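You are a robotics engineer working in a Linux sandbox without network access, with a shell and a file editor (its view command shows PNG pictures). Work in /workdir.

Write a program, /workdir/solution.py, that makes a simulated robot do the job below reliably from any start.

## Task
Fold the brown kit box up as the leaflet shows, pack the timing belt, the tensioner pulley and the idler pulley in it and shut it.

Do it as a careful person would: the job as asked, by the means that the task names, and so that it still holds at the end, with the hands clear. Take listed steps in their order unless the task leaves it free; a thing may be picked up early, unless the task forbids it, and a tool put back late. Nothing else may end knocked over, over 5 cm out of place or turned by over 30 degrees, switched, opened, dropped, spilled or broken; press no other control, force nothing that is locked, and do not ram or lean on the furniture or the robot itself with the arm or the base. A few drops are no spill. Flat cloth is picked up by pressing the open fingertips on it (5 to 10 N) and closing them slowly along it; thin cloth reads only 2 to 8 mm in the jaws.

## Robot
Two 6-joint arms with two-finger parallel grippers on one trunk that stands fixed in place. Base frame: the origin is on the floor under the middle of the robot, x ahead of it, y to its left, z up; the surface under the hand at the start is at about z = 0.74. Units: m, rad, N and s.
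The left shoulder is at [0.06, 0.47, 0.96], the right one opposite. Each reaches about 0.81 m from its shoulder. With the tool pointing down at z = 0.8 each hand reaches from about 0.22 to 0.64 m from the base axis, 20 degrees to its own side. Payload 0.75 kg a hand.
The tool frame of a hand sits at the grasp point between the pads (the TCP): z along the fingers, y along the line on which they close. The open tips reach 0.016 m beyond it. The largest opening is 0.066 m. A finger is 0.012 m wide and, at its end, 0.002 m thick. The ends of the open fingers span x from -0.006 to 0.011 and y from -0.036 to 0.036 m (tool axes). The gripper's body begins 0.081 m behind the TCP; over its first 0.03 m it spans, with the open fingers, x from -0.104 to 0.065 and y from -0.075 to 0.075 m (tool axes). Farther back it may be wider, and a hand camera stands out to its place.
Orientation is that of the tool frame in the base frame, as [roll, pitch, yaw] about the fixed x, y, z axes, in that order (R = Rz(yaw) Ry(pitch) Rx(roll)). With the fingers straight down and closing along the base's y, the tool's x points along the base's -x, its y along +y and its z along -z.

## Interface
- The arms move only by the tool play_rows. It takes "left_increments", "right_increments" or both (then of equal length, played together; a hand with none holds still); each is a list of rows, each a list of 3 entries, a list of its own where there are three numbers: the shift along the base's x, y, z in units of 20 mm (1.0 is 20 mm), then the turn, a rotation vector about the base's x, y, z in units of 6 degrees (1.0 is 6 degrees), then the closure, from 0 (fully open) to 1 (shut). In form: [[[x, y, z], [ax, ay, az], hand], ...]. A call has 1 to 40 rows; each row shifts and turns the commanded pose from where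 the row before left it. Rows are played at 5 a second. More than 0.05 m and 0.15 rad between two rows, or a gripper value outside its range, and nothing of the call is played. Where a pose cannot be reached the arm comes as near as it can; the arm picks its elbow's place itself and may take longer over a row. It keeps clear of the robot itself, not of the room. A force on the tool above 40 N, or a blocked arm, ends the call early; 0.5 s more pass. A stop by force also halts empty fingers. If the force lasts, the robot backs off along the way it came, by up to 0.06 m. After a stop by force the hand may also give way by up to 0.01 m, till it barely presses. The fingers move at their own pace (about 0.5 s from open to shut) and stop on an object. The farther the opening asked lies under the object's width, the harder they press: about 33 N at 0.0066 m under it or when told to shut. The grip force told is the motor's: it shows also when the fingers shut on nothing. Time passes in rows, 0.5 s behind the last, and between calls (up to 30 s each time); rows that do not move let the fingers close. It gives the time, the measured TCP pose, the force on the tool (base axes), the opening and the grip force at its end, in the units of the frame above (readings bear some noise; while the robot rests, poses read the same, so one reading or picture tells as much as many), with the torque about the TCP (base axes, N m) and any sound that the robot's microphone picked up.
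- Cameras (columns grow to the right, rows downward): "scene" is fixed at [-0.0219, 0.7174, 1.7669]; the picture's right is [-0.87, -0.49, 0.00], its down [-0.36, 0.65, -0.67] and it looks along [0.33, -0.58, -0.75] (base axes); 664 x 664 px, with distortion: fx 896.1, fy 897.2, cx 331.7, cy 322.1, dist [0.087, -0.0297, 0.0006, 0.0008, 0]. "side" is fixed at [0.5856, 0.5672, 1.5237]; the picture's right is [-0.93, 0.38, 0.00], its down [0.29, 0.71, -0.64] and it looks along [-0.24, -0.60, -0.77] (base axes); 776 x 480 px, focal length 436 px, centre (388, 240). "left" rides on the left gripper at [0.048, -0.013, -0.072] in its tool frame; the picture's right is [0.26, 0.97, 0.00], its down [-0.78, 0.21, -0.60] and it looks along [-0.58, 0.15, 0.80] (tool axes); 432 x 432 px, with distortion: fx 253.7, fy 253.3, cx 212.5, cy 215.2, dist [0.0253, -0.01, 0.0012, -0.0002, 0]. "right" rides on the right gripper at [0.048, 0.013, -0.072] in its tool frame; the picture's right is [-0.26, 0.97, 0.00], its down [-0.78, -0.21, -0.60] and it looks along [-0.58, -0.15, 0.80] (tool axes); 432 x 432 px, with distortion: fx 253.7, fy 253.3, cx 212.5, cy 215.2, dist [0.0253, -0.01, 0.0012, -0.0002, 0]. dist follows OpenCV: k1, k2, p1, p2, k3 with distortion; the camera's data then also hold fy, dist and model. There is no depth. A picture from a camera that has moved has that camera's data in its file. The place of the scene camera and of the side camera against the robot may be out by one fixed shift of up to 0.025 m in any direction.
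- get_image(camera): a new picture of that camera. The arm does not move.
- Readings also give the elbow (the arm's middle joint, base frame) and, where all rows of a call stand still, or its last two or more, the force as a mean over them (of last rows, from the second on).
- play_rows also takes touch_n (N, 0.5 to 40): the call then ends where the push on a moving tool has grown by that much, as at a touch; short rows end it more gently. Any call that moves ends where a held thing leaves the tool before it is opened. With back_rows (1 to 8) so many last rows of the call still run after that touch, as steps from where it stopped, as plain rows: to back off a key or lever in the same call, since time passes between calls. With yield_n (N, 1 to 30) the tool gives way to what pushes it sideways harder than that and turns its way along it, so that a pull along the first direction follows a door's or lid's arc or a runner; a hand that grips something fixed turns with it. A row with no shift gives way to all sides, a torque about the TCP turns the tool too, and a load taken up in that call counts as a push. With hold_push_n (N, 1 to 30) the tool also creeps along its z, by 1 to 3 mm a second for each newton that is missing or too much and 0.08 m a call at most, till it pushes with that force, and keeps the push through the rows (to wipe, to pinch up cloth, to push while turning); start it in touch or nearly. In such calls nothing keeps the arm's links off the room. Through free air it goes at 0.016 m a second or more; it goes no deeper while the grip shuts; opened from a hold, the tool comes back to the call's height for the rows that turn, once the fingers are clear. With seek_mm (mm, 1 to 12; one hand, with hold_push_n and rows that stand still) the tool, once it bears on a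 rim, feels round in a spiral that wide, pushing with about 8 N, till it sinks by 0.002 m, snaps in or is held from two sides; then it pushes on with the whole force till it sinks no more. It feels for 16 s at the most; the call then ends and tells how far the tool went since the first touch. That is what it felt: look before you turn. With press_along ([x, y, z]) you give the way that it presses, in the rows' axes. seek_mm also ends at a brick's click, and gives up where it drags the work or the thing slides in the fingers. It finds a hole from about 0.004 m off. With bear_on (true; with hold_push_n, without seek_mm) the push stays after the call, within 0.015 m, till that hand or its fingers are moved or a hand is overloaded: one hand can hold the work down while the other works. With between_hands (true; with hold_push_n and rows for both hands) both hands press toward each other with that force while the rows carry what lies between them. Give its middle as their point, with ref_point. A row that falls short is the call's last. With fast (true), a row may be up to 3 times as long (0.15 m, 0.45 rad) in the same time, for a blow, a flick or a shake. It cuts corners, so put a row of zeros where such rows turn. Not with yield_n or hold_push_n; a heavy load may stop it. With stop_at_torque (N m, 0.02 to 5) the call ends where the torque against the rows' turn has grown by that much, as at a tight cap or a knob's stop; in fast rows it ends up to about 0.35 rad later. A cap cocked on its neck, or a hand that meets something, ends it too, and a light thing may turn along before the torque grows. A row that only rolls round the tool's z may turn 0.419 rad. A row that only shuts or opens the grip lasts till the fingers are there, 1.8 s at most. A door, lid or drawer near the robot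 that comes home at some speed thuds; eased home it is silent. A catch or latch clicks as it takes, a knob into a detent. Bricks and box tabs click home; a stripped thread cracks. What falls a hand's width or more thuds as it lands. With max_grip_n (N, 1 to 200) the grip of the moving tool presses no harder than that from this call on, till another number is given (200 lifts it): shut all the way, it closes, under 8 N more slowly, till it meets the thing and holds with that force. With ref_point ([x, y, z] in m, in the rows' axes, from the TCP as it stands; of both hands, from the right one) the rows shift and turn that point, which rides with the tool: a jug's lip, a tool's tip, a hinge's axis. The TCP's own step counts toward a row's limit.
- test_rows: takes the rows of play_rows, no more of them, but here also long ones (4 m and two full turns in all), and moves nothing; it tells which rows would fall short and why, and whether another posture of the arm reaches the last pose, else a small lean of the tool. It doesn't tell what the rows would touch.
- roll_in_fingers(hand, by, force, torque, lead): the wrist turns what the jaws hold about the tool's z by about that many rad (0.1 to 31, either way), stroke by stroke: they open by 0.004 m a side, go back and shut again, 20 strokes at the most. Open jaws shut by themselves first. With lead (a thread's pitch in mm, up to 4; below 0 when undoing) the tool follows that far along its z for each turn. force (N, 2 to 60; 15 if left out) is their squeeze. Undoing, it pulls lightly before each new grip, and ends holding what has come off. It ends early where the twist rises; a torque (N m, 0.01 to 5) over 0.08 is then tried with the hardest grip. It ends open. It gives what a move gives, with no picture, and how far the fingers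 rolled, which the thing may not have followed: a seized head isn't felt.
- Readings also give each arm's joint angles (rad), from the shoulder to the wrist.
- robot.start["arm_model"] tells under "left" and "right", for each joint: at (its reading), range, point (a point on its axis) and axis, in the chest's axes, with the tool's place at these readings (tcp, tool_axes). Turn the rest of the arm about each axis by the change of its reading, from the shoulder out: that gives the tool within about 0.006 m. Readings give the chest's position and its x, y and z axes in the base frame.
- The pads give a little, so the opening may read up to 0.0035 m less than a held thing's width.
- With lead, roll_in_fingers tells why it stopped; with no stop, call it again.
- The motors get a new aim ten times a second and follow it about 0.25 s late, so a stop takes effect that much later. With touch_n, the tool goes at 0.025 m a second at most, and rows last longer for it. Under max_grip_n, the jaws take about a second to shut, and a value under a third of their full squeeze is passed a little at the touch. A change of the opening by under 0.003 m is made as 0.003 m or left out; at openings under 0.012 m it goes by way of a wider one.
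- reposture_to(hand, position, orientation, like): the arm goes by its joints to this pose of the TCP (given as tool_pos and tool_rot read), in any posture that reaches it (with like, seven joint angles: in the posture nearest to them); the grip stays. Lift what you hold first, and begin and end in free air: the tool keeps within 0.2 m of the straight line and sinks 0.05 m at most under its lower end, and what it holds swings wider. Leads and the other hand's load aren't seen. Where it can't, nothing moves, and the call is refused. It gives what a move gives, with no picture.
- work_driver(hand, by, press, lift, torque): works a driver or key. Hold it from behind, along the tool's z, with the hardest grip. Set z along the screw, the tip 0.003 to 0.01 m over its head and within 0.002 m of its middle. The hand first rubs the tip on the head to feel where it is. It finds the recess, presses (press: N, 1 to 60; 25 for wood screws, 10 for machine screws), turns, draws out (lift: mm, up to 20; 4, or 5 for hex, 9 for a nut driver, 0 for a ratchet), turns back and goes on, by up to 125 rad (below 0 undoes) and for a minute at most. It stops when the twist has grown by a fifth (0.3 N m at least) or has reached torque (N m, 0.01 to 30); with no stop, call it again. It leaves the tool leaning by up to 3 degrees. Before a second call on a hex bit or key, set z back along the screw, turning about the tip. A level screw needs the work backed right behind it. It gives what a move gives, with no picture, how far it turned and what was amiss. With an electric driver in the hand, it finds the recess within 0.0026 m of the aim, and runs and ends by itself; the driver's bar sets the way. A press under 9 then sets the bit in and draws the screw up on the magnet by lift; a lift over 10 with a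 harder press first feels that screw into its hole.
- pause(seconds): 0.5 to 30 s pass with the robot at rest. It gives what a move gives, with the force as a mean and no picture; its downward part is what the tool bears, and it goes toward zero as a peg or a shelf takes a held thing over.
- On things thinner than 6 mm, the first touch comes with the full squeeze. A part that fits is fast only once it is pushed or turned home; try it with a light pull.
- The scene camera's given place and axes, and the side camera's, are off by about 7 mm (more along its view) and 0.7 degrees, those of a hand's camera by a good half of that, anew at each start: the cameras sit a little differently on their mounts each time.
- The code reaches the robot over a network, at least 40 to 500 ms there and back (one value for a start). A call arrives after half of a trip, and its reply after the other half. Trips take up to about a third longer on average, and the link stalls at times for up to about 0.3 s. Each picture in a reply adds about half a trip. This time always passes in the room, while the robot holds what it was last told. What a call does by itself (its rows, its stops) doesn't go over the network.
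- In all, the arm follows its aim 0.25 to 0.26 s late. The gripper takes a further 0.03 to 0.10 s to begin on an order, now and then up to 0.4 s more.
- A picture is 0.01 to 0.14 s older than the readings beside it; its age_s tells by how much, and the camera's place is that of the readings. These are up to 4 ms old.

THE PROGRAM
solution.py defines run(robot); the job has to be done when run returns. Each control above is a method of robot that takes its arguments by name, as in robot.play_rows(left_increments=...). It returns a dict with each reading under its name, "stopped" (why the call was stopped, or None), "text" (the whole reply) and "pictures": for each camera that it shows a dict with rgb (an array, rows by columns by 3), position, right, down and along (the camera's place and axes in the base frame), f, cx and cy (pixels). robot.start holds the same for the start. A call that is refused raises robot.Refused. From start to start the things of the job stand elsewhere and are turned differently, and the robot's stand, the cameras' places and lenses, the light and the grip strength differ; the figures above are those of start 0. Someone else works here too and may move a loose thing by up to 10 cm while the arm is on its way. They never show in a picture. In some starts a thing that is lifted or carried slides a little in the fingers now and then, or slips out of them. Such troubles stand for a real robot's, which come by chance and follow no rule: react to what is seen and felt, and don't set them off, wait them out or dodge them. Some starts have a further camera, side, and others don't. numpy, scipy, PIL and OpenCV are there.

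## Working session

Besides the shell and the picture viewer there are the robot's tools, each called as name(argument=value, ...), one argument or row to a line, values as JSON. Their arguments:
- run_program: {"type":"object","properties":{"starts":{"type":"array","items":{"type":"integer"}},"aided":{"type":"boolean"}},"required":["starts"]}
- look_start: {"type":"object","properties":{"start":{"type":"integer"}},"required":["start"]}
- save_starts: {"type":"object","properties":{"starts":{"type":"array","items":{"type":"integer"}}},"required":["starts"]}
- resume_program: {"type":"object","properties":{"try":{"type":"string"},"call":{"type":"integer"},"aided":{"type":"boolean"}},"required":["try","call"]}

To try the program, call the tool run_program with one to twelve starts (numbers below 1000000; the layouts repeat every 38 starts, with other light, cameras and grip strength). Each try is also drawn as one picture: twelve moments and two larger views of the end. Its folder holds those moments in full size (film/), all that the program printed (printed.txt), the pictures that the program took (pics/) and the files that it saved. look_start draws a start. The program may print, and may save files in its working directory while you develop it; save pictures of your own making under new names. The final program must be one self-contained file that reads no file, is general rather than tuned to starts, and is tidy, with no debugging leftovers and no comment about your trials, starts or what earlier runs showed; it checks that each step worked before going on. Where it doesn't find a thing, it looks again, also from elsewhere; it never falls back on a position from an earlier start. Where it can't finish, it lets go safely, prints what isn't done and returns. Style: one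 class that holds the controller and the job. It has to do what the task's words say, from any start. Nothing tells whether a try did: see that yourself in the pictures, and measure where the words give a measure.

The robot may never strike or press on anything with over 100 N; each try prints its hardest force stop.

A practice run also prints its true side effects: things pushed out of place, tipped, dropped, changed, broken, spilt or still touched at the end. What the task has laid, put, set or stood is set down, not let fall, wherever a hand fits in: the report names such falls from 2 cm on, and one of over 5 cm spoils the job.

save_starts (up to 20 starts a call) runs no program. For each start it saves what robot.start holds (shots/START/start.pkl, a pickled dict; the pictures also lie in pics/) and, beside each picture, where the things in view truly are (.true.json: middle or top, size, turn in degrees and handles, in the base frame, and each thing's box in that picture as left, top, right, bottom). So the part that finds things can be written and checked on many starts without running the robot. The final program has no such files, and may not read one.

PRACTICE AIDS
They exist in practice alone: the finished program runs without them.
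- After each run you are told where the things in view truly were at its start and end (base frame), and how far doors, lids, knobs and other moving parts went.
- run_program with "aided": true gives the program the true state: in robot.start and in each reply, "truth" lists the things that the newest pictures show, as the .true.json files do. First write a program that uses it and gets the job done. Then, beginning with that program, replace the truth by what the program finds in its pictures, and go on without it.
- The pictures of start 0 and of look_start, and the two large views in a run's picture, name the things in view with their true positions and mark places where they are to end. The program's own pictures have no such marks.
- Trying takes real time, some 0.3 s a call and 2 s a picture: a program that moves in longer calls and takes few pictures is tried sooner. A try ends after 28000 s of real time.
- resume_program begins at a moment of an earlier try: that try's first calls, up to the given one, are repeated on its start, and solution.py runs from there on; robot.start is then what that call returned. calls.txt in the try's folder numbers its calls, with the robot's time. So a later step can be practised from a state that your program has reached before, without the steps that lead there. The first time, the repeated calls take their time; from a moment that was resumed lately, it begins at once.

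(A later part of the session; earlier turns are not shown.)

run_program(
  starts=[78,87,127,166,208,250,295,337,377,390],
  aided=true,
)

```text
start 78: the program ran to its end; ended at 1221 s after 573 calls; force stops 0; side effects: none; picture: runs/067_start78/film.png
truly, at the start (base frame, m): brown kit box middle [0.447, -0.045, 0.741], turned -6.0 degrees; timing belt middle [0.485, 0.386, 0.751], turned 173.0 degrees; brown kit box inside top [0.447, -0.043, 0.743], turned -6.0 degrees; tensioner pulley middle [0.649, -0.363, 0.751], turned 113.0 degrees; idler pulley middle [0.515, -0.373, 0.751], turned 180.0 degrees; brown kit box inner wall middle [0.428, -0.214, 0.741], turned to 0.0 degrees (shut 90.0, open 0.0); brown kit box wall top middle [0.431, -0.187, 0.741], turned to -0.0 degrees (shut 90.0, open 0.0); brown kit box right front ear middle [0.554, -0.175, 0.741], turned to -0.0 degrees (shut 90.0, open 0.0); brown kit box front wall middle [0.434, -0.16, 0.741], turned to -0.0 degrees (shut 90.0, open 0.0); brown kit box left back ear middle [0.34, 0.083, 0.741], turned to 0.0 degrees (shut 90.0, open 0.0); brown kit box left side middle [0.327, -0.031, 0.741], turned to 0.0 degrees (shut 90.0, open 0.0); brown kit box left lid wing middle [0.362, 0.196, 0.741], turned to 0.0 degrees (shut 90.0, open 0.0); brown kit box left front ear middle [0.314, -0.148, 0.741], turned to -0.0 degrees (shut 90.0, open 0.0); brown kit box back wall middle [0.46, 0.07, 0.741], turned to -0.0 degrees (shut 90.0, open 0.0); brown kit box right side middle [0.567, -0.058, 0.741], turned to 0.0 degrees (shut 90.0, open 0.0); brown kit box lid middle [0.472, 0.18, 0.741], turned to 0.0 degrees (shut 90.0, open 0.0)
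truly, at the end (base frame, m): brown kit box wall top middle [0.397, -0.087, 0.79], turned to 83.3 degrees (shut 90.0, open 0.0); brown kit box front wall middle [0.397, -0.09, 0.766], turned to 89.4 degrees (shut 90.0, open 0.0); brown kit box inner wall middle [0.397, -0.083, 0.767], turned to 95.8 degrees (shut 90.0, open 0.0); brown kit box lid middle [0.399, 0.007, 0.787], turned to 91.9 degrees (shut 90.0, open 0.0); brown kit box left lid wing middle [0.307, 0.006, 0.768], turned to 91.9 degrees (shut 90.0, open 0.0); brown kit box left side middle [0.302, 0.004, 0.766], turned to 90.4 degrees (shut 90.0, open 0.0); brown kit box right lid wing middle [0.491, 0.002, 0.768], turned to 89.6 degrees (shut 90.0, open 0.0); brown kit box right side middle [0.495, 0.0, 0.766], turned to 89.3 degrees (shut 90.0, open 0.0); brown kit box back wall middle [0.401, 0.093, 0.766], turned to 89.9 degrees (shut 90.0, open 0.0); brown kit box left back ear middle [0.331, 0.092, 0.765], turned to 89.6 degrees (shut 90.0, open 0.0)
truly, parts that move: brown kit box inner wall turns from 90 (shut) to 0 (open) degrees: 0 at the start, 0 to 109.2 on the way, 95.8 at the end; brown kit box wall top turns from 90 (shut) to 0 (open) degrees: -0 at the start, -0.3 to 98.2 on the way, 83.3 at the end; brown kit box right front ear turns from 90 (shut) to 0 (open) degrees: -0 at the start, -22.3 to 139.6 on the way, 89.6 at the end; brown kit box front wall turns from 90 (shut) to 0 (open) degrees: -0 at the start, -0 to 90.6 on the way, 89.4 at the end; brown kit box left back ear turns from 90 (shut) to 0 (open) degrees: 0 at the start, -76.8 to 146.3 on the way, 89.6 at the end; brown kit box left side turns from 90 (shut) to 0 (open) degrees: 0 at the start, 0 to 160.3 on the way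, 90.4 at the end; brown kit box left lid wing turns from 90 (shut) to 0 (open) degrees: 0 at the start, -1 to 155.1 on the way, 91.9 at the end; brown kit box left front ear turns from 90 (shut) to 0 (open) degrees: -0 at the start, -76.9 to 140.1 on the way, 89.6 at the end
The box is folded, packed and shut.
steps 26

start 87: the program ran to its end; ended at 1229 s after 557 calls; force stops 0; side effects: none; picture: runs/067_start87/film.png
truly, at the start (base frame, m): brown kit box middle [0.482, -0.074, 0.741], turned 17.0 degrees; timing belt middle [0.527, 0.468, 0.751], turned 132.0 degrees; brown kit box inside top [0.481, -0.072, 0.743], turned 17.0 degrees; tensioner pulley middle [0.627, -0.381, 0.751], turned -148.0 degrees; idler pulley middle [0.557, -0.278, 0.751], turned -7.0 degrees; brown kit box left lid wing middle [0.308, 0.113, 0.741], turned to 0.0 degrees (shut 90.0, open 0.0); brown kit box left back ear middle [0.332, 0.001, 0.741], turned to 0.0 degrees (shut 90.0, open 0.0); brown kit box left side middle [0.366, -0.109, 0.741], turned to 0.0 degrees (shut 90.0, open 0.0); brown kit box lid middle [0.415, 0.142, 0.741], turned to 0.0 degrees (shut 90.0, open 0.0); brown kit box back wall middle [0.447, 0.037, 0.741], turned to -0.0 degrees (shut 90.0, open 0.0); brown kit box left front ear middle [0.401, -0.222, 0.741], turned to -0.0 degrees (shut 90.0, open 0.0); brown kit box lid flap middle [0.384, 0.244, 0.741], turned to 0.0 degrees (shut 90.0, open 0.0); brown kit box right lid wing middle [0.52, 0.178, 0.741], turned to 0.0 degrees (shut 90.0, open 0.0); brown kit box front wall middle [0.516, -0.184, 0.741], turned to -0.0 degrees (shut 90.0, open 0.0); brown kit box right back ear middle [0.563, 0.072, 0.741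], turned to 0.0 degrees (shut 90.0, open 0.0); brown kit box wall top middle [0.524, -0.211, 0.741], turned to -0.0 degrees (shut 90.0, open 0.0)
truly, at the end (base frame, m): brown kit box middle [0.405, 0.003, 0.741], turned -2.0 degrees; brown kit box wall top middle [0.402, -0.086, 0.79], turned to 82.3 degrees (shut 90.0, open 0.0); brown kit box front wall middle [0.402, -0.089, 0.766], turned to 89.5 degrees (shut 90.0, open 0.0); brown kit box inner wall middle [0.402, -0.082, 0.767], turned to 96.7 degrees (shut 90.0, open 0.0); brown kit box lid flap middle [0.402, -0.078, 0.766], turned to 85.9 degrees (shut 90.0, open 0.0); brown kit box left front ear middle [0.335, -0.084, 0.765], turned to 89.6 degrees (shut 90.0, open 0.0); brown kit box lid middle [0.405, 0.01, 0.788], turned to 93.8 degrees (shut 90.0, open 0.0); brown kit box left lid wing middle [0.314, 0.01, 0.769], turned to 93.1 degrees (shut 90.0, open 0.0); brown kit box left side middle [0.308, 0.006, 0.766], turned to 90.1 degrees (shut 90.0, open 0.0); brown kit box right lid wing middle [0.498, 0.004, 0.769], turned to 87.8 degrees (shut 90.0, open 0.0); brown kit box right side middle [0.501, -0.001, 0.766], turned to 89.6 degrees (shut 90.0, open 0.0); brown kit box back wall middle [0.408, 0.095, 0.766], turned to 87.4 degrees (shut 90.0, open 0.0)
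truly, parts that move: brown kit box left lid wing turns from 90 (shut) to 0 (open) degrees: 0 at the start, -0.5 to 160.5 on the way, 93.1 at the end; brown kit box left back ear turns from 90 (shut) to 0 (open) degrees: 0 at the start, -78.1 to 145.2 on the way, 89.4 at the end; brown kit box left side turns from 90 (shut) to 0 (open) degrees: 0 at the start, 0 to 160.6 on the way, 90.1 at the end; brown kit box lid turns from 90 (shut) to 0 (open) degrees: 0 at the start, -1.3 to 93.8 on the way, 93.8 at the end; brown kit box back wall turns from 90 (shut) to 0 (open) degrees: -0 at the start, -0.6 to 90.5 on the way, 87.4 at the end; brown kit box left front ear turns from 90 (shut) to 0 (open) degrees: -0 at the start, -78.1 to 139.9 on the way, 89.6 at the end; brown kit box lid flap turns from 90 (shut) to 0 (open) degrees: 0 at the start, -5.1 to 112.5 on the way, 85.9 at the end; brown kit box right lid wing turns from 90 (shut) to 0 (open) degrees: 0 at the start, 0 to 147.6 on the way, 87.8 at the end
The box is folded, packed and shut.
steps 26

start 127: the program ran to its end; ended at 1121 s after 546 calls; force stops 0; side effects: none; picture: runs/067_start127/film.png
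truly, at the start (base frame, m): brown kit box middle [0.397, -0.019, 0.741], turned -2.0 degrees; timing belt middle [0.386, 0.394, 0.752], turned -81.0 degrees; brown kit box inside top [0.397, -0.017, 0.743], turned -2.0 degrees; tensioner pulley middle [0.565, -0.297, 0.751], turned 34.0 degrees; idler pulley middle [0.375, -0.354, 0.751], turned 100.0 degrees; brown kit box left back ear middle [0.28, 0.1, 0.741], turned to 0.0 degrees (shut 90.0, open 0.0); brown kit box back wall middle [0.4, 0.097, 0.741], turned to -0.0 degrees (shut 90.0, open 0.0); brown kit box left lid wing middle [0.293, 0.214, 0.741], turned to 0.0 degrees (shut 90.0, open 0.0); brown kit box lid middle [0.403, 0.207, 0.741], turned to -0.0 degrees (shut 90.0, open 0.0); brown kit box left side middle [0.276, -0.015, 0.741], turned to 0.0 degrees (shut 90.0, open 0.0); brown kit box left front ear middle [0.273, -0.133, 0.741], turned to 0.0 degrees (shut 90.0, open 0.0); brown kit box wall top middle [0.392, -0.162, 0.741], turned to 0.0 degrees (shut 90.0, open 0.0); brown kit box front wall middle [0.393, -0.135, 0.741], turned to -0.0 degrees (shut 90.0, open 0.0); brown kit box inner wall middle [0.392, -0.189, 0.741], turned to 0.0 degrees (shut 90.0, open 0.0); brown kit box right back ear middle [0.52, 0.093, 0.741], turned to 0.0 degrees (shut 90.0, open 0.0); brown kit box right lid wing middle [0.514, 0.207, 0.741], turned to 0.0 degrees (shut 90.0, open 0.0)
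truly, at the end (base frame, m): brown kit box wall top middle [0.397, -0.083, 0.79], turned to 81.6 degrees (shut 90.0, open 0.0); brown kit box front wall middle [0.397, -0.086, 0.766], turned to 89.5 degrees (shut 90.0, open 0.0); brown kit box inner wall middle [0.397, -0.079, 0.767], turned to 97.4 degrees (shut 90.0, open 0.0); brown kit box lid flap middle [0.397, -0.075, 0.765], turned to 87.9 degrees (shut 90.0, open 0.0); brown kit box lid middle [0.401, 0.011, 0.787], turned to 92.2 degrees (shut 90.0, open 0.0); brown kit box left lid wing middle [0.309, 0.012, 0.768], turned to 89.9 degrees (shut 90.0, open 0.0); brown kit box left side middle [0.304, 0.01, 0.766], turned to 90.0 degrees (shut 90.0, open 0.0); brown kit box right lid wing middle [0.492, 0.004, 0.768], turned to 92.7 degrees (shut 90.0, open 0.0); brown kit box right side middle [0.497, 0.001, 0.766], turned to 89.4 degrees (shut 90.0, open 0.0); brown kit box back wall middle [0.405, 0.097, 0.766], turned to 89.5 degrees (shut 90.0, open 0.0); box leaflet middle [0.733, 0.003, 0.873], turned -94.0 degrees
truly, parts that move: brown kit box left back ear turns from 90 (shut) to 0 (open) degrees: 0 at the start, -77.6 to 148.8 on the way, 89.6 at the end; brown kit box back wall turns from 90 (shut) to 0 (open) degrees: -0 at the start, -0.5 to 90.6 on the way, 89.5 at the end; brown kit box left lid wing turns from 90 (shut) to 0 (open) degrees: 0 at the start, -0.1 to 158.6 on the way, 89.9 at the end; brown kit box lid turns from 90 (shut) to 0 (open) degrees: -0 at the start, -1.1 to 92.2 on the way, 92.2 at the end; brown kit box left side turns from 90 (shut) to 0 (open) degrees: 0 at the start, 0 to 160.5 on the way, 90 at the end; brown kit box left front ear turns from 90 (shut)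 to 0 (open) degrees: 0 at the start, -77.6 to 140.1 on the way, 89.6 at the end; brown kit box wall top turns from 90 (shut) to 0 (open) degrees: 0 at the start, 0 to 97.6 on the way, 81.6 at the end; brown kit box front wall turns from 90 (shut) to 0 (open) degrees: -0 at the start, -0 to 90.6 on the way, 89.5 at the end
The box is folded, packed and shut.
steps 26

start 166: the program ran to its end; ended at 1082 s after 519 calls; force stops 0; side effects: none; picture: runs/067_start166/film.png
truly, at the start (base frame, m): brown kit box middle [0.427, -0.13, 0.741], turned -1.0 degrees; timing belt middle [0.65, 0.316, 0.751], turned 164.0 degrees; brown kit box inside top [0.428, -0.128, 0.743], turned -1.0 degrees; tensioner pulley middle [0.504, -0.461, 0.751], turned -132.0 degrees; idler pulley middle [0.365, -0.394, 0.751], turned 67.0 degrees; brown kit box left back ear middle [0.308, -0.013, 0.741], turned to 0.0 degrees (shut 90.0, open 0.0); brown kit box left lid wing middle [0.319, 0.101, 0.741], turned to 0.0 degrees (shut 90.0, open 0.0); brown kit box back wall middle [0.429, -0.014, 0.741], turned to -0.0 degrees (shut 90.0, open 0.0); brown kit box left side middle [0.307, -0.129, 0.741], turned to 0.0 degrees (shut 90.0, open 0.0); brown kit box lid middle [0.43, 0.096, 0.741], turned to 0.0 degrees (shut 90.0, open 0.0); brown kit box left front ear middle [0.306, -0.246, 0.741], turned to -0.0 degrees (shut 90.0, open 0.0); brown kit box lid flap middle [0.431, 0.202, 0.741], turned to 0.0 degrees (shut 90.0, open 0.0); brown kit box inner wall middle [0.426, -0.3, 0.741], turned to 0.0 degrees (shut 90.0, open 0.0); brown kit box wall top middle [0.426, -0.273, 0.741], turned to -0.0 degrees (shut 90.0, open 0.0); brown kit box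 front wall middle [0.426, -0.246, 0.741], turned to -0.0 degrees (shut 90.0, open 0.0); brown kit box right back ear middle [0.549, -0.016, 0.741], turned to 0.0 degrees (shut 90.0, open 0.0)
truly, at the end (base frame, m): brown kit box wall top middle [0.395, -0.09, 0.79], turned to 81.8 degrees (shut 90.0, open 0.0); brown kit box front wall middle [0.395, -0.093, 0.766], turned to 89.5 degrees (shut 90.0, open 0.0); brown kit box inner wall middle [0.395, -0.086, 0.767], turned to 97.3 degrees (shut 90.0, open 0.0); brown kit box lid flap middle [0.395, -0.082, 0.765], turned to 88.6 degrees (shut 90.0, open 0.0); brown kit box lid middle [0.4, 0.004, 0.787], turned to 91.7 degrees (shut 90.0, open 0.0); brown kit box left lid wing middle [0.308, 0.006, 0.768], turned to 91.6 degrees (shut 90.0, open 0.0); brown kit box left side middle [0.303, 0.004, 0.766], turned to 90.3 degrees (shut 90.0, open 0.0); brown kit box right lid wing middle [0.492, -0.004, 0.768], turned to 88.9 degrees (shut 90.0, open 0.0); brown kit box right side middle [0.496, -0.006, 0.766], turned to 89.3 degrees (shut 90.0, open 0.0); brown kit box back wall middle [0.404, 0.09, 0.766], turned to 90.0 degrees (shut 90.0, open 0.0); box leaflet middle [0.784, -0.021, 0.873], turned -101.0 degrees
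truly, parts that move: brown kit box left back ear turns from 90 (shut) to 0 (open) degrees: 0 at the start, -75.4 to 146 on the way, 89.6 at the end; brown kit box left lid wing turns from 90 (shut) to 0 (open) degrees: 0 at the start, 0 to 160.3 on the way, 91.6 at the end; brown kit box back wall turns from 90 (shut) to 0 (open) degrees: -0 at the start, -0.5 to 90.5 on the way, 90 at the end; brown kit box left side turns from 90 (shut) to 0 (open) degrees: 0 at the start, 0 to 159.8 on the way, 90.3 at the end; brown kit box lid turns from 90 (shut) to 0 (open) degrees: 0 at the start, -1.1 to 91.7 on the way, 91.7 at the end; brown kit box left front ear turns from 90 (shut) to 0 (open) degrees: -0 at the start, -75.4 to 140 on the way, 89.6 at the end; brown kit box lid flap turns from 90 (shut) to 0 (open) degrees: 0 at the start, -2.4 to 112 on the way, 88.6 at the end; brown kit box inner wall turns from 90 (shut) to 0 (open) degrees: 0 at the start, 0 to 109.3 on the way, 97.3 at the end
The box is folded, packed and shut.
steps 26

start 208: the program ran to its end; ended at 1183 s after 577 calls; force stops 0; side effects: none; picture: runs/067_start208/film.png
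truly, at the start (base frame, m): brown kit box middle [0.412, -0.082, 0.741], turned 38.0 degrees; timing belt middle [0.585, 0.3, 0.751], turned 87.0 degrees; brown kit box inside top [0.411, -0.081, 0.743], turned 38.0 degrees; tensioner pulley middle [0.631, -0.323, 0.751], turned -107.0 degrees; idler pulley middle [0.438, -0.425, 0.751], turned -75.0 degrees; brown kit box left front ear middle [0.389, -0.249, 0.741], turned to -0.0 degrees (shut 90.0, open 0.0); brown kit box lid middle [0.273, 0.096, 0.741], turned to -0.0 degrees (shut 90.0, open 0.0); brown kit box back wall middle [0.341, 0.009, 0.741], turned to -0.0 degrees (shut 90.0, open 0.0); brown kit box right lid wing middle [0.358, 0.167, 0.741], turned to 0.0 degrees (shut 90.0, open 0.0); brown kit box right back ear middle [0.436, 0.083, 0.741], turned to 0.0 degrees (shut 90.0, open 0.0); brown kit box front wall middle [0.483, -0.174, 0.741], turned to -0.0 degrees (shut 90.0, open 0.0); brown kit box wall top middle [0.5, -0.195, 0.741], turned to -0.0 degrees (shut 90.0, open 0.0); brown kit box left side middle [0.317, -0.157, 0.741], turned to 0.0 degrees (shut 90.0, open 0.0); brown kit box inner wall middle [0.517, -0.217, 0.741], turned to -0.0 degrees (shut 90.0, open 0.0); brown kit box lid flap middle [0.208, 0.18, 0.741], turned to 0.0 degrees (shut 90.0, open 0.0); brown kit box left lid wing middle [0.184, 0.03, 0.741], turned to 0.0 degrees (shut 90.0, open 0.0)
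truly, at the end (base frame, m): brown kit box wall top middle [0.398, -0.084, 0.79], turned to 82.7 degrees (shut 90.0, open 0.0); brown kit box front wall middle [0.398, -0.087, 0.766], turned to 89.4 degrees (shut 90.0, open 0.0); brown kit box inner wall middle [0.398, -0.08, 0.767], turned to 96.4 degrees (shut 90.0, open 0.0); brown kit box lid flap middle [0.398, -0.076, 0.766], turned to 86.0 degrees (shut 90.0, open 0.0); brown kit box lid middle [0.402, 0.012, 0.788], turned to 93.7 degrees (shut 90.0, open 0.0); brown kit box left lid wing middle [0.31, 0.012, 0.769], turned to 89.8 degrees (shut 90.0, open 0.0); brown kit box left side middle [0.305, 0.008, 0.766], turned to 90.4 degrees (shut 90.0, open 0.0); brown kit box right lid wing middle [0.495, 0.005, 0.769], turned to 87.8 degrees (shut 90.0, open 0.0); brown kit box right side middle [0.498, 0.001, 0.766], turned to 89.8 degrees (shut 90.0, open 0.0); brown kit box back wall middle [0.405, 0.097, 0.766], turned to 87.4 degrees (shut 90.0, open 0.0); box leaflet middle [0.748, -0.021, 0.873], turned -96.0 degrees
truly, parts that move: brown kit box left front ear turns from 90 (shut) to 0 (open) degrees: -0 at the start, -75.5 to 139.9 on the way, 89.6 at the end; brown kit box lid turns from 90 (shut) to 0 (open) degrees: -0 at the start, -1.1 to 93.7 on the way, 93.7 at the end; brown kit box back wall turns from 90 (shut) to 0 (open) degrees: -0 at the start, -0.5 to 90.5 on the way, 87.4 at the end; brown kit box right lid wing turns from 90 (shut) to 0 (open) degrees: 0 at the start, 0 to 146.8 on the way, 87.8 at the end; brown kit box right back ear turns from 90 (shut) to 0 (open) degrees: 0 at the start, -18.9 to 152.7 on the way, 89.4 at the end; brown kit box front wall turns from 90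 (shut) to 0 (open) degrees: -0 at the start, -0 to 90.6 on the way, 89.4 at the end; brown kit box wall top turns from 90 (shut) to 0 (open) degrees: -0 at the start, -0 to 98.3 on the way, 82.7 at the end; brown kit box left side turns from 90 (shut) to 0 (open) degrees: 0 at the start, 0 to 159.8 on the way, 90.4 at the end
Trouble on the way to pack the timing belt: the timing belt is no longer where it was.
The box is folded, packed and shut.
steps 26

start 250: the program ran to its end; ended at 1117 s after 528 calls; force stops 0; side effects: none; picture: runs/067_start250/film.png
truly, at the start (base frame, m): brown kit box middle [0.453, -0.187, 0.741], turned -9.0 degrees; timing belt middle [0.4, 0.347, 0.751], turned 2.0 degrees; brown kit box inside top [0.454, -0.185, 0.743], turned -9.0 degrees; tensioner pulley middle [0.535, -0.458, 0.751], turned 12.0 degrees; idler pulley middle [0.283, -0.369, 0.751], turned -1.0 degrees; brown kit box left lid wing middle [0.38, 0.058, 0.741], turned to 0.0 degrees (shut 90.0, open 0.0); brown kit box left back ear middle [0.352, -0.054, 0.741], turned to 0.0 degrees (shut 90.0, open 0.0); brown kit box lid middle [0.489, 0.037, 0.741], turned to 0.0 degrees (shut 90.0, open 0.0); brown kit box back wall middle [0.472, -0.072, 0.741], turned to -0.0 degrees (shut 90.0, open 0.0); brown kit box left front ear middle [0.316, -0.284, 0.741], turned to -0.0 degrees (shut 90.0, open 0.0); brown kit box inner wall middle [0.426, -0.354, 0.741], turned to 0.0 degrees (shut 90.0, open 0.0); brown kit box wall top middle [0.431, -0.328, 0.741], turned to -0.0 degrees (shut 90.0, open 0.0); brown kit box lid flap middle [0.506, 0.142, 0.741], turned to 0.0 degrees (shut 90.0, open 0.0); brown kit box front wall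 middle [0.435, -0.301, 0.741], turned to -0.0 degrees (shut 90.0, open 0.0); brown kit box left side middle [0.334, -0.168, 0.741], turned to 0.0 degrees (shut 90.0, open 0.0); brown kit box right lid wing middle [0.599, 0.023, 0.741], turned to 0.0 degrees (shut 90.0, open 0.0)
truly, at the end (base frame, m): brown kit box wall top middle [0.393, -0.08, 0.79], turned to 80.9 degrees (shut 90.0, open 0.0); brown kit box front wall middle [0.393, -0.083, 0.766], turned to 89.5 degrees (shut 90.0, open 0.0); brown kit box inner wall middle [0.393, -0.076, 0.767], turned to 98.1 degrees (shut 90.0, open 0.0); brown kit box lid middle [0.397, 0.014, 0.787], turned to 91.6 degrees (shut 90.0, open 0.0); brown kit box left lid wing middle [0.306, 0.015, 0.768], turned to 93.7 degrees (shut 90.0, open 0.0); brown kit box left side middle [0.3, 0.013, 0.766], turned to 90.3 degrees (shut 90.0, open 0.0); brown kit box right lid wing middle [0.489, 0.007, 0.768], turned to 89.2 degrees (shut 90.0, open 0.0); brown kit box right side middle [0.493, 0.005, 0.766], turned to 89.3 degrees (shut 90.0, open 0.0); brown kit box back wall middle [0.4, 0.1, 0.766], turned to 90.0 degrees (shut 90.0, open 0.0); box leaflet middle [0.756, -0.052, 0.873], turned -83.0 degrees
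truly, parts that move: brown kit box left lid wing turns from 90 (shut) to 0 (open) degrees: 0 at the start, -0.2 to 158 on the way, 93.7 at the end; brown kit box left back ear turns from 90 (shut) to 0 (open) degrees: 0 at the start, -76.9 to 148.7 on the way, 89.6 at the end; brown kit box lid turns from 90 (shut) to 0 (open) degrees: 0 at the start, -1.2 to 91.6 on the way, 91.6 at the end; brown kit box back wall turns from 90 (shut) to 0 (open) degrees: -0 at the start, -0.5 to 90.5 on the way, 90 at the end; brown kit box left front ear turns from 90 (shut) to 0 (open) degrees: -0 at the start, -77 to 140.1 on the way, 89.6 at the end; brown kit box inner wall turns from 90 (shut) to 0 (open) degrees: 0 at the start, 0 to 109.1 on the way, 98.1 at the end; brown kit box wall top turns from 90 (shut) to 0 (open) degrees: -0 at the start, -0 to 98.3 on the way, 80.9 at the end; brown kit box lid flap turns from 90 (shut) to 0 (open) degrees: 0 at the start, -3.5 to 111.3 on the way, 88.6 at the end
The box is folded, packed and shut.
steps 26

start 295: the program ran to its end; ended at 1227 s after 556 calls; force stops 0; side effects: none; picture: runs/067_start295/film.png
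truly, at the start (base frame, m): brown kit box middle [0.407, 0.063, 0.741], turned -168.0 degrees; timing belt middle [0.453, 0.44, 0.751], turned -13.0 degrees; brown kit box inside top [0.407, 0.061, 0.743], turned -168.0 degrees; tensioner pulley middle [0.506, -0.424, 0.751], turned -118.0 degrees; idler pulley middle [0.373, -0.327, 0.751], turned -103.0 degrees; brown kit box right lid wing middle [0.346, -0.185, 0.741], turned to 0.0 degrees (shut 90.0, open 0.0); brown kit box lid middle [0.454, -0.158, 0.741], turned to 0.0 degrees (shut 90.0, open 0.0); brown kit box front wall middle [0.382, 0.176, 0.741], turned to -0.0 degrees (shut 90.0, open 0.0); brown kit box right front ear middle [0.264, 0.152, 0.741], turned to -0.0 degrees (shut 90.0, open 0.0); brown kit box lid flap middle [0.476, -0.262, 0.741], turned to 0.0 degrees (shut 90.0, open 0.0); brown kit box wall top middle [0.376, 0.203, 0.741], turned to -0.0 degrees (shut 90.0, open 0.0); brown kit box right side middle [0.289, 0.038, 0.741], turned to 0.0 degrees (shut 90.0, open 0.0); brown kit box inner wall middle [0.371, 0.229, 0.741], turned to 0.0 degrees (shut 90.0, open 0.0); brown kit box right back ear middle [0.313, -0.075, 0.741], turned to 0.0 degrees (shut 90.0, open 0.0); brown kit box back wall middle [0.431, -0.05, 0.741], turned to -0.0 degrees (shut 90.0, open 0.0); brown kit box left front ear middle [0.5, 0.203, 0.741], turned to -0.0 degrees (shut 90.0, open 0.0)
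truly, at the end (base frame, m): brown kit box wall top middle [0.406, 0.156, 0.79], turned to 81.6 degrees (shut 90.0, open 0.0); brown kit box front wall middle [0.405, 0.159, 0.766], turned to 89.5 degrees (shut 90.0, open 0.0); brown kit box inner wall middle [0.406, 0.152, 0.767], turned to 97.5 degrees (shut 90.0, open 0.0); brown kit box lid middle [0.409, 0.063, 0.787], turned to 91.1 degrees (shut 90.0, open 0.0); brown kit box right lid wing middle [0.318, 0.062, 0.768], turned to 92.0 degrees (shut 90.0, open 0.0); brown kit box right side middle [0.313, 0.063, 0.766], turned to 90.3 degrees (shut 90.0, open 0.0); brown kit box left lid wing middle [0.5, 0.069, 0.768], turned to 93.1 degrees (shut 90.0, open 0.0); brown kit box left side middle [0.505, 0.071, 0.766], turned to 91.6 degrees (shut 90.0, open 0.0); brown kit box back wall middle [0.413, -0.024, 0.766], turned to 90.6 degrees (shut 90.0, open 0.0)
truly, parts that move: brown kit box right lid wing turns from 90 (shut) to 0 (open) degrees: 0 at the start, 0 to 158.7 on the way, 92 at the end; brown kit box lid turns from 90 (shut) to 0 (open) degrees: 0 at the start, -1.1 to 91.1 on the way, 91.1 at the end; brown kit box front wall turns from 90 (shut) to 0 (open) degrees: -0 at the start, -0 to 90.6 on the way, 89.5 at the end; brown kit box right front ear turns from 90 (shut) to 0 (open) degrees: -0 at the start, -61 to 139.3 on the way, 89.6 at the end; brown kit box lid flap turns from 90 (shut) to 0 (open) degrees: 0 at the start, -3.3 to 113.7 on the way, 89.3 at the end; brown kit box wall top turns from 90 (shut) to 0 (open) degrees: -0 at the start, -0 to 98.4 on the way, 81.6 at the end; brown kit box right side turns from 90 (shut) to 0 (open) degrees: 0 at the start, 0 to 155.2 on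 the way, 90.3 at the end; brown kit box inner wall turns from 90 (shut) to 0 (open) degrees: 0 at the start, 0 to 108.7 on the way, 97.5 at the end
The box is folded, packed and shut.
steps 26

start 337: the program ran to its end; ended at 1193 s after 589 calls; force stops 0; side effects: none; picture: runs/067_start337/film.png
truly, at the start (base frame, m): brown kit box middle [0.441, -0.081, 0.741], turned 26.0 degrees; timing belt middle [0.644, 0.442, 0.751], turned -99.0 degrees; brown kit box inside top [0.441, -0.079, 0.743], turned 26.0 degrees; tensioner pulley middle [0.301, -0.341, 0.751], turned 129.0 degrees; idler pulley middle [0.605, -0.296, 0.751], turned -113.0 degrees; brown kit box left front ear middle [0.384, -0.239, 0.741], turned to -0.0 degrees (shut 90.0, open 0.0); brown kit box wall top middle [0.504, -0.21, 0.741], turned to -0.0 degrees (shut 90.0, open 0.0); brown kit box inner wall middle [0.515, -0.234, 0.741], turned to 0.0 degrees (shut 90.0, open 0.0); brown kit box front wall middle [0.492, -0.185, 0.741], turned to -0.0 degrees (shut 90.0, open 0.0); brown kit box back wall middle [0.391, 0.023, 0.741], turned to -0.0 degrees (shut 90.0, open 0.0); brown kit box lid middle [0.343, 0.123, 0.741], turned to 0.0 degrees (shut 90.0, open 0.0); brown kit box left side middle [0.333, -0.133, 0.741], turned to 0.0 degrees (shut 90.0, open 0.0); brown kit box left lid wing middle [0.242, 0.077, 0.741], turned to 0.0 degrees (shut 90.0, open 0.0); brown kit box left back ear middle [0.283, -0.03, 0.741], turned to 0.0 degrees (shut 90.0, open 0.0); brown kit box right lid wing middle [0.441, 0.174, 0.741], turned to 0.0 degrees (shut 90.0, open 0.0); brown kit box right back ear middle [0.5, 0.075, 0.741], turned to 0.0 degrees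 (shut 90.0, open 0.0)
truly, at the end (base frame, m): brown kit box middle [0.395, 0.005, 0.741], turned -3.0 degrees; brown kit box wall top middle [0.391, -0.084, 0.79], turned to 82.5 degrees (shut 90.0, open 0.0); brown kit box front wall middle [0.39, -0.087, 0.766], turned to 89.4 degrees (shut 90.0, open 0.0); brown kit box inner wall middle [0.391, -0.08, 0.767], turned to 96.6 degrees (shut 90.0, open 0.0); brown kit box lid flap middle [0.391, -0.075, 0.768], turned to 86.4 degrees (shut 90.0, open 0.0); brown kit box lid middle [0.395, 0.012, 0.788], turned to 93.3 degrees (shut 90.0, open 0.0); brown kit box left lid wing middle [0.303, 0.013, 0.77], turned to 89.7 degrees (shut 90.0, open 0.0); brown kit box left side middle [0.298, 0.009, 0.766], turned to 90.2 degrees (shut 90.0, open 0.0); brown kit box right lid wing middle [0.486, 0.005, 0.77], turned to 93.0 degrees (shut 90.0, open 0.0); brown kit box right side middle [0.491, 0.0, 0.766], turned to 89.4 degrees (shut 90.0, open 0.0); brown kit box back wall middle [0.399, 0.097, 0.766], turned to 87.4 degrees (shut 90.0, open 0.0); box leaflet middle [0.749, 0.063, 0.873], turned -91.0 degrees
truly, parts that move: brown kit box left front ear turns from 90 (shut) to 0 (open) degrees: -0 at the start, -75.2 to 140.3 on the way, 89.6 at the end; brown kit box wall top turns from 90 (shut) to 0 (open) degrees: -0 at the start, -0 to 98.3 on the way, 82.5 at the end; brown kit box inner wall turns from 90 (shut) to 0 (open) degrees: 0 at the start, 0 to 110.3 on the way, 96.6 at the end; brown kit box front wall turns from 90 (shut) to 0 (open) degrees: -0 at the start, -0 to 90.5 on the way, 89.4 at the end; brown kit box back wall turns from 90 (shut) to 0 (open) degrees: -0 at the start, -0.4 to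 90.5 on the way, 87.4 at the end; brown kit box lid turns from 90 (shut) to 0 (open) degrees: 0 at the start, -1.1 to 93.3 on the way, 93.3 at the end; brown kit box left side turns from 90 (shut) to 0 (open) degrees: 0 at the start, 0 to 159.7 on the way, 90.2 at the end; brown kit box left lid wing turns from 90 (shut) to 0 (open) degrees: 0 at the start, 0 to 158.1 on the way, 89.7 at the end
The box is folded, packed and shut.
steps 26

start 377: the program ran to its end; ended at 1281 s after 545 calls; force stops 0; side effects: none; picture: runs/067_start377/film.png
truly, at the start (base frame, m): brown kit box middle [0.432, 0.006, 0.741], turned 160.0 degrees; timing belt middle [0.56, 0.5, 0.751], turned -67.0 degrees; brown kit box inside top [0.431, 0.005, 0.743], turned 160.0 degrees; tensioner pulley middle [0.455, -0.364, 0.751], turned 130.0 degrees; idler pulley middle [0.634, -0.261, 0.751], turned -114.0 degrees; brown kit box right side middle [0.319, 0.048, 0.741], turned to 0.0 degrees (shut 90.0, open 0.0); brown kit box right front ear middle [0.359, 0.158, 0.741], turned to -0.0 degrees (shut 90.0, open 0.0); brown kit box front wall middle [0.472, 0.115, 0.741], turned to -0.0 degrees (shut 90.0, open 0.0); brown kit box wall top middle [0.481, 0.141, 0.741], turned to -0.0 degrees (shut 90.0, open 0.0); brown kit box right back ear middle [0.279, -0.06, 0.741], turned to 0.0 degrees (shut 90.0, open 0.0); brown kit box inner wall middle [0.491, 0.166, 0.741], turned to 0.0 degrees (shut 90.0, open 0.0); brown kit box right lid wing middle [0.248, -0.17, 0.741], turned to 0.0 degrees (shut 90.0, open 0.0); brown kit box lid middle [0.353, -0.206, 0.741], turned to 0.0 degrees (shut 90.0, open 0.0); brown kit box back wall middle [0.392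, -0.102, 0.741], turned to -0.0 degrees (shut 90.0, open 0.0); brown kit box left side middle [0.545, -0.035, 0.741], turned to 0.0 degrees (shut 90.0, open 0.0); brown kit box left front ear middle [0.586, 0.075, 0.741], turned to -0.0 degrees (shut 90.0, open 0.0)
truly, at the end (base frame, m): brown kit box middle [0.4, -0.003, 0.741], turned -178.0 degrees; brown kit box wall top middle [0.397, 0.086, 0.79], turned to 81.5 degrees (shut 90.0, open 0.0); brown kit box front wall middle [0.396, 0.089, 0.766], turned to 89.5 degrees (shut 90.0, open 0.0); brown kit box inner wall middle [0.397, 0.082, 0.767], turned to 97.5 degrees (shut 90.0, open 0.0); brown kit box lid middle [0.4, -0.008, 0.787], turned to 91.6 degrees (shut 90.0, open 0.0); brown kit box right lid wing middle [0.309, -0.009, 0.768], turned to 91.9 degrees (shut 90.0, open 0.0); brown kit box right side middle [0.304, -0.007, 0.766], turned to 90.3 degrees (shut 90.0, open 0.0); brown kit box left lid wing middle [0.492, -0.001, 0.768], turned to 90.6 degrees (shut 90.0, open 0.0); brown kit box left side middle [0.497, 0.001, 0.766], turned to 89.3 degrees (shut 90.0, open 0.0); brown kit box back wall middle [0.404, -0.094, 0.766], turned to 90.0 degrees (shut 90.0, open 0.0); box leaflet middle [0.76, 0.083, 0.873], turned -98.0 degrees
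truly, parts that move: brown kit box right side turns from 90 (shut) to 0 (open) degrees: 0 at the start, 0 to 160.4 on the way, 90.3 at the end; brown kit box right front ear turns from 90 (shut) to 0 (open) degrees: -0 at the start, -77.4 to 140.2 on the way, 89.6 at the end; brown kit box front wall turns from 90 (shut) to 0 (open) degrees: -0 at the start, -0.1 to 90.6 on the way, 89.5 at the end; brown kit box wall top turns from 90 (shut) to 0 (open) degrees: -0 at the start, -0 to 98.3 on the way, 81.5 at the end; brown kit box right back ear turns from 90 (shut) to 0 (open) degrees: 0 at the start, -77.4 to 145.5 on the way, 89.6 at the end; brown kit box inner wall turns from 90 (shut) to 0 (open) degrees: 0 at the start, 0 to 109.2 on the way, 97.5 at the end; brown kit box right lid wing turns from 90 (shut) to 0 (open) degrees: 0 at the start, 0 to 158.5 on the way, 91.9 at the end; brown kit box lid turns from 90 (shut) to 0 (open) degrees: 0 at the start, -1.1 to 91.6 on the way, 91.6 at the end
Trouble on the way to pack the timing belt: the timing belt isn't in the jaws.
The box is folded, packed and shut.
steps 26

start 390: the program ran to its end; ended at 1167 s after 555 calls; force stops 0; side effects: none; picture: runs/067_start390/film.png
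truly, at the start (base frame, m): brown kit box middle [0.416, -0.051, 0.741], turned 30.0 degrees; timing belt middle [0.364, 0.335, 0.751], turned -174.0 degrees; brown kit box inside top [0.415, -0.05, 0.743], turned 30.0 degrees; tensioner pulley middle [0.491, -0.366, 0.751], turned -6.0 degrees; idler pulley middle [0.583, -0.363, 0.751], turned 50.0 degrees; brown kit box left front ear middle [0.371, -0.213, 0.741], turned to -0.0 degrees (shut 90.0, open 0.0); brown kit box inner wall middle [0.501, -0.199, 0.741], turned to 0.0 degrees (shut 90.0, open 0.0); brown kit box wall top middle [0.488, -0.175, 0.741], turned to -0.0 degrees (shut 90.0, open 0.0); brown kit box back wall middle [0.358, 0.049, 0.741], turned to -0.0 degrees (shut 90.0, open 0.0); brown kit box front wall middle [0.474, -0.152, 0.741], turned to -0.0 degrees (shut 90.0, open 0.0); brown kit box lid middle [0.303, 0.144, 0.741], turned to -0.0 degrees (shut 90.0, open 0.0); brown kit box left back ear middle [0.254, -0.012, 0.741], turned to 0.0 degrees (shut 90.0, open 0.0); brown kit box right back ear middle [0.463, 0.109, 0.741], turned to 0.0 degrees (shut 90.0, open 0.0); brown kit box left side middle [0.312, -0.112, 0.741], turned to 0.0 degrees (shut 90.0, open 0.0); brown kit box left lid wing middle [0.205, 0.092, 0.741], turned to 0.0 degrees (shut 90.0, open 0.0); brown kit box right lid wing middle [0.397, 0.203, 0.741], turned to 0.0 degrees (shut 90.0, open 0.0)
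truly, at the end (base frame, m): brown kit box wall top middle [0.404, -0.09, 0.79], turned to 81.4 degrees (shut 90.0, open 0.0); brown kit box front wall middle [0.404, -0.093, 0.766], turned to 89.5 degrees (shut 90.0, open 0.0); brown kit box inner wall middle [0.404, -0.086, 0.767], turned to 97.7 degrees (shut 90.0, open 0.0); brown kit box lid middle [0.405, 0.004, 0.787], turned to 91.7 degrees (shut 90.0, open 0.0); brown kit box left lid wing middle [0.314, 0.002, 0.768], turned to 93.6 degrees (shut 90.0, open 0.0); brown kit box left side middle [0.308, -0.001, 0.766], turned to 90.3 degrees (shut 90.0, open 0.0); brown kit box right lid wing middle [0.497, 0.0, 0.768], turned to 90.1 degrees (shut 90.0, open 0.0); brown kit box right side middle [0.502, -0.002, 0.766], turned to 89.3 degrees (shut 90.0, open 0.0); brown kit box back wall middle [0.406, 0.09, 0.766], turned to 90.0 degrees (shut 90.0, open 0.0); box leaflet middle [0.746, 0.016, 0.873], turned -89.0 degrees
truly, parts that move: brown kit box left front ear turns from 90 (shut) to 0 (open) degrees: -0 at the start, -77.1 to 140.1 on the way, 89.6 at the end; brown kit box inner wall turns from 90 (shut) to 0 (open) degrees: 0 at the start, 0 to 109.3 on the way, 97.7 at the end; brown kit box wall top turns from 90 (shut) to 0 (open) degrees: -0 at the start, -0 to 98.3 on the way, 81.4 at the end; brown kit box back wall turns from 90 (shut) to 0 (open) degrees: -0 at the start, -0.7 to 90.5 on the way, 90 at the end; brown kit box front wall turns from 90 (shut) to 0 (open) degrees: -0 at the start, -0 to 90.6 on the way, 89.5 at the end; brown kit box lid turns from 90 (shut) to 0 (open) degrees: -0 at the start, -1.1 to 91.7 on the way, 91.7 at the end; brown kit box left back ear turns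 from 90 (shut) to 0 (open) degrees: 0 at the start, -77.1 to 148.1 on the way, 89.6 at the end; brown kit box right back ear turns from 90 (shut) to 0 (open) degrees: 0 at the start, -19.2 to 151.3 on the way, 89.6 at the end
The box is folded, packed and shut.
steps 26
```

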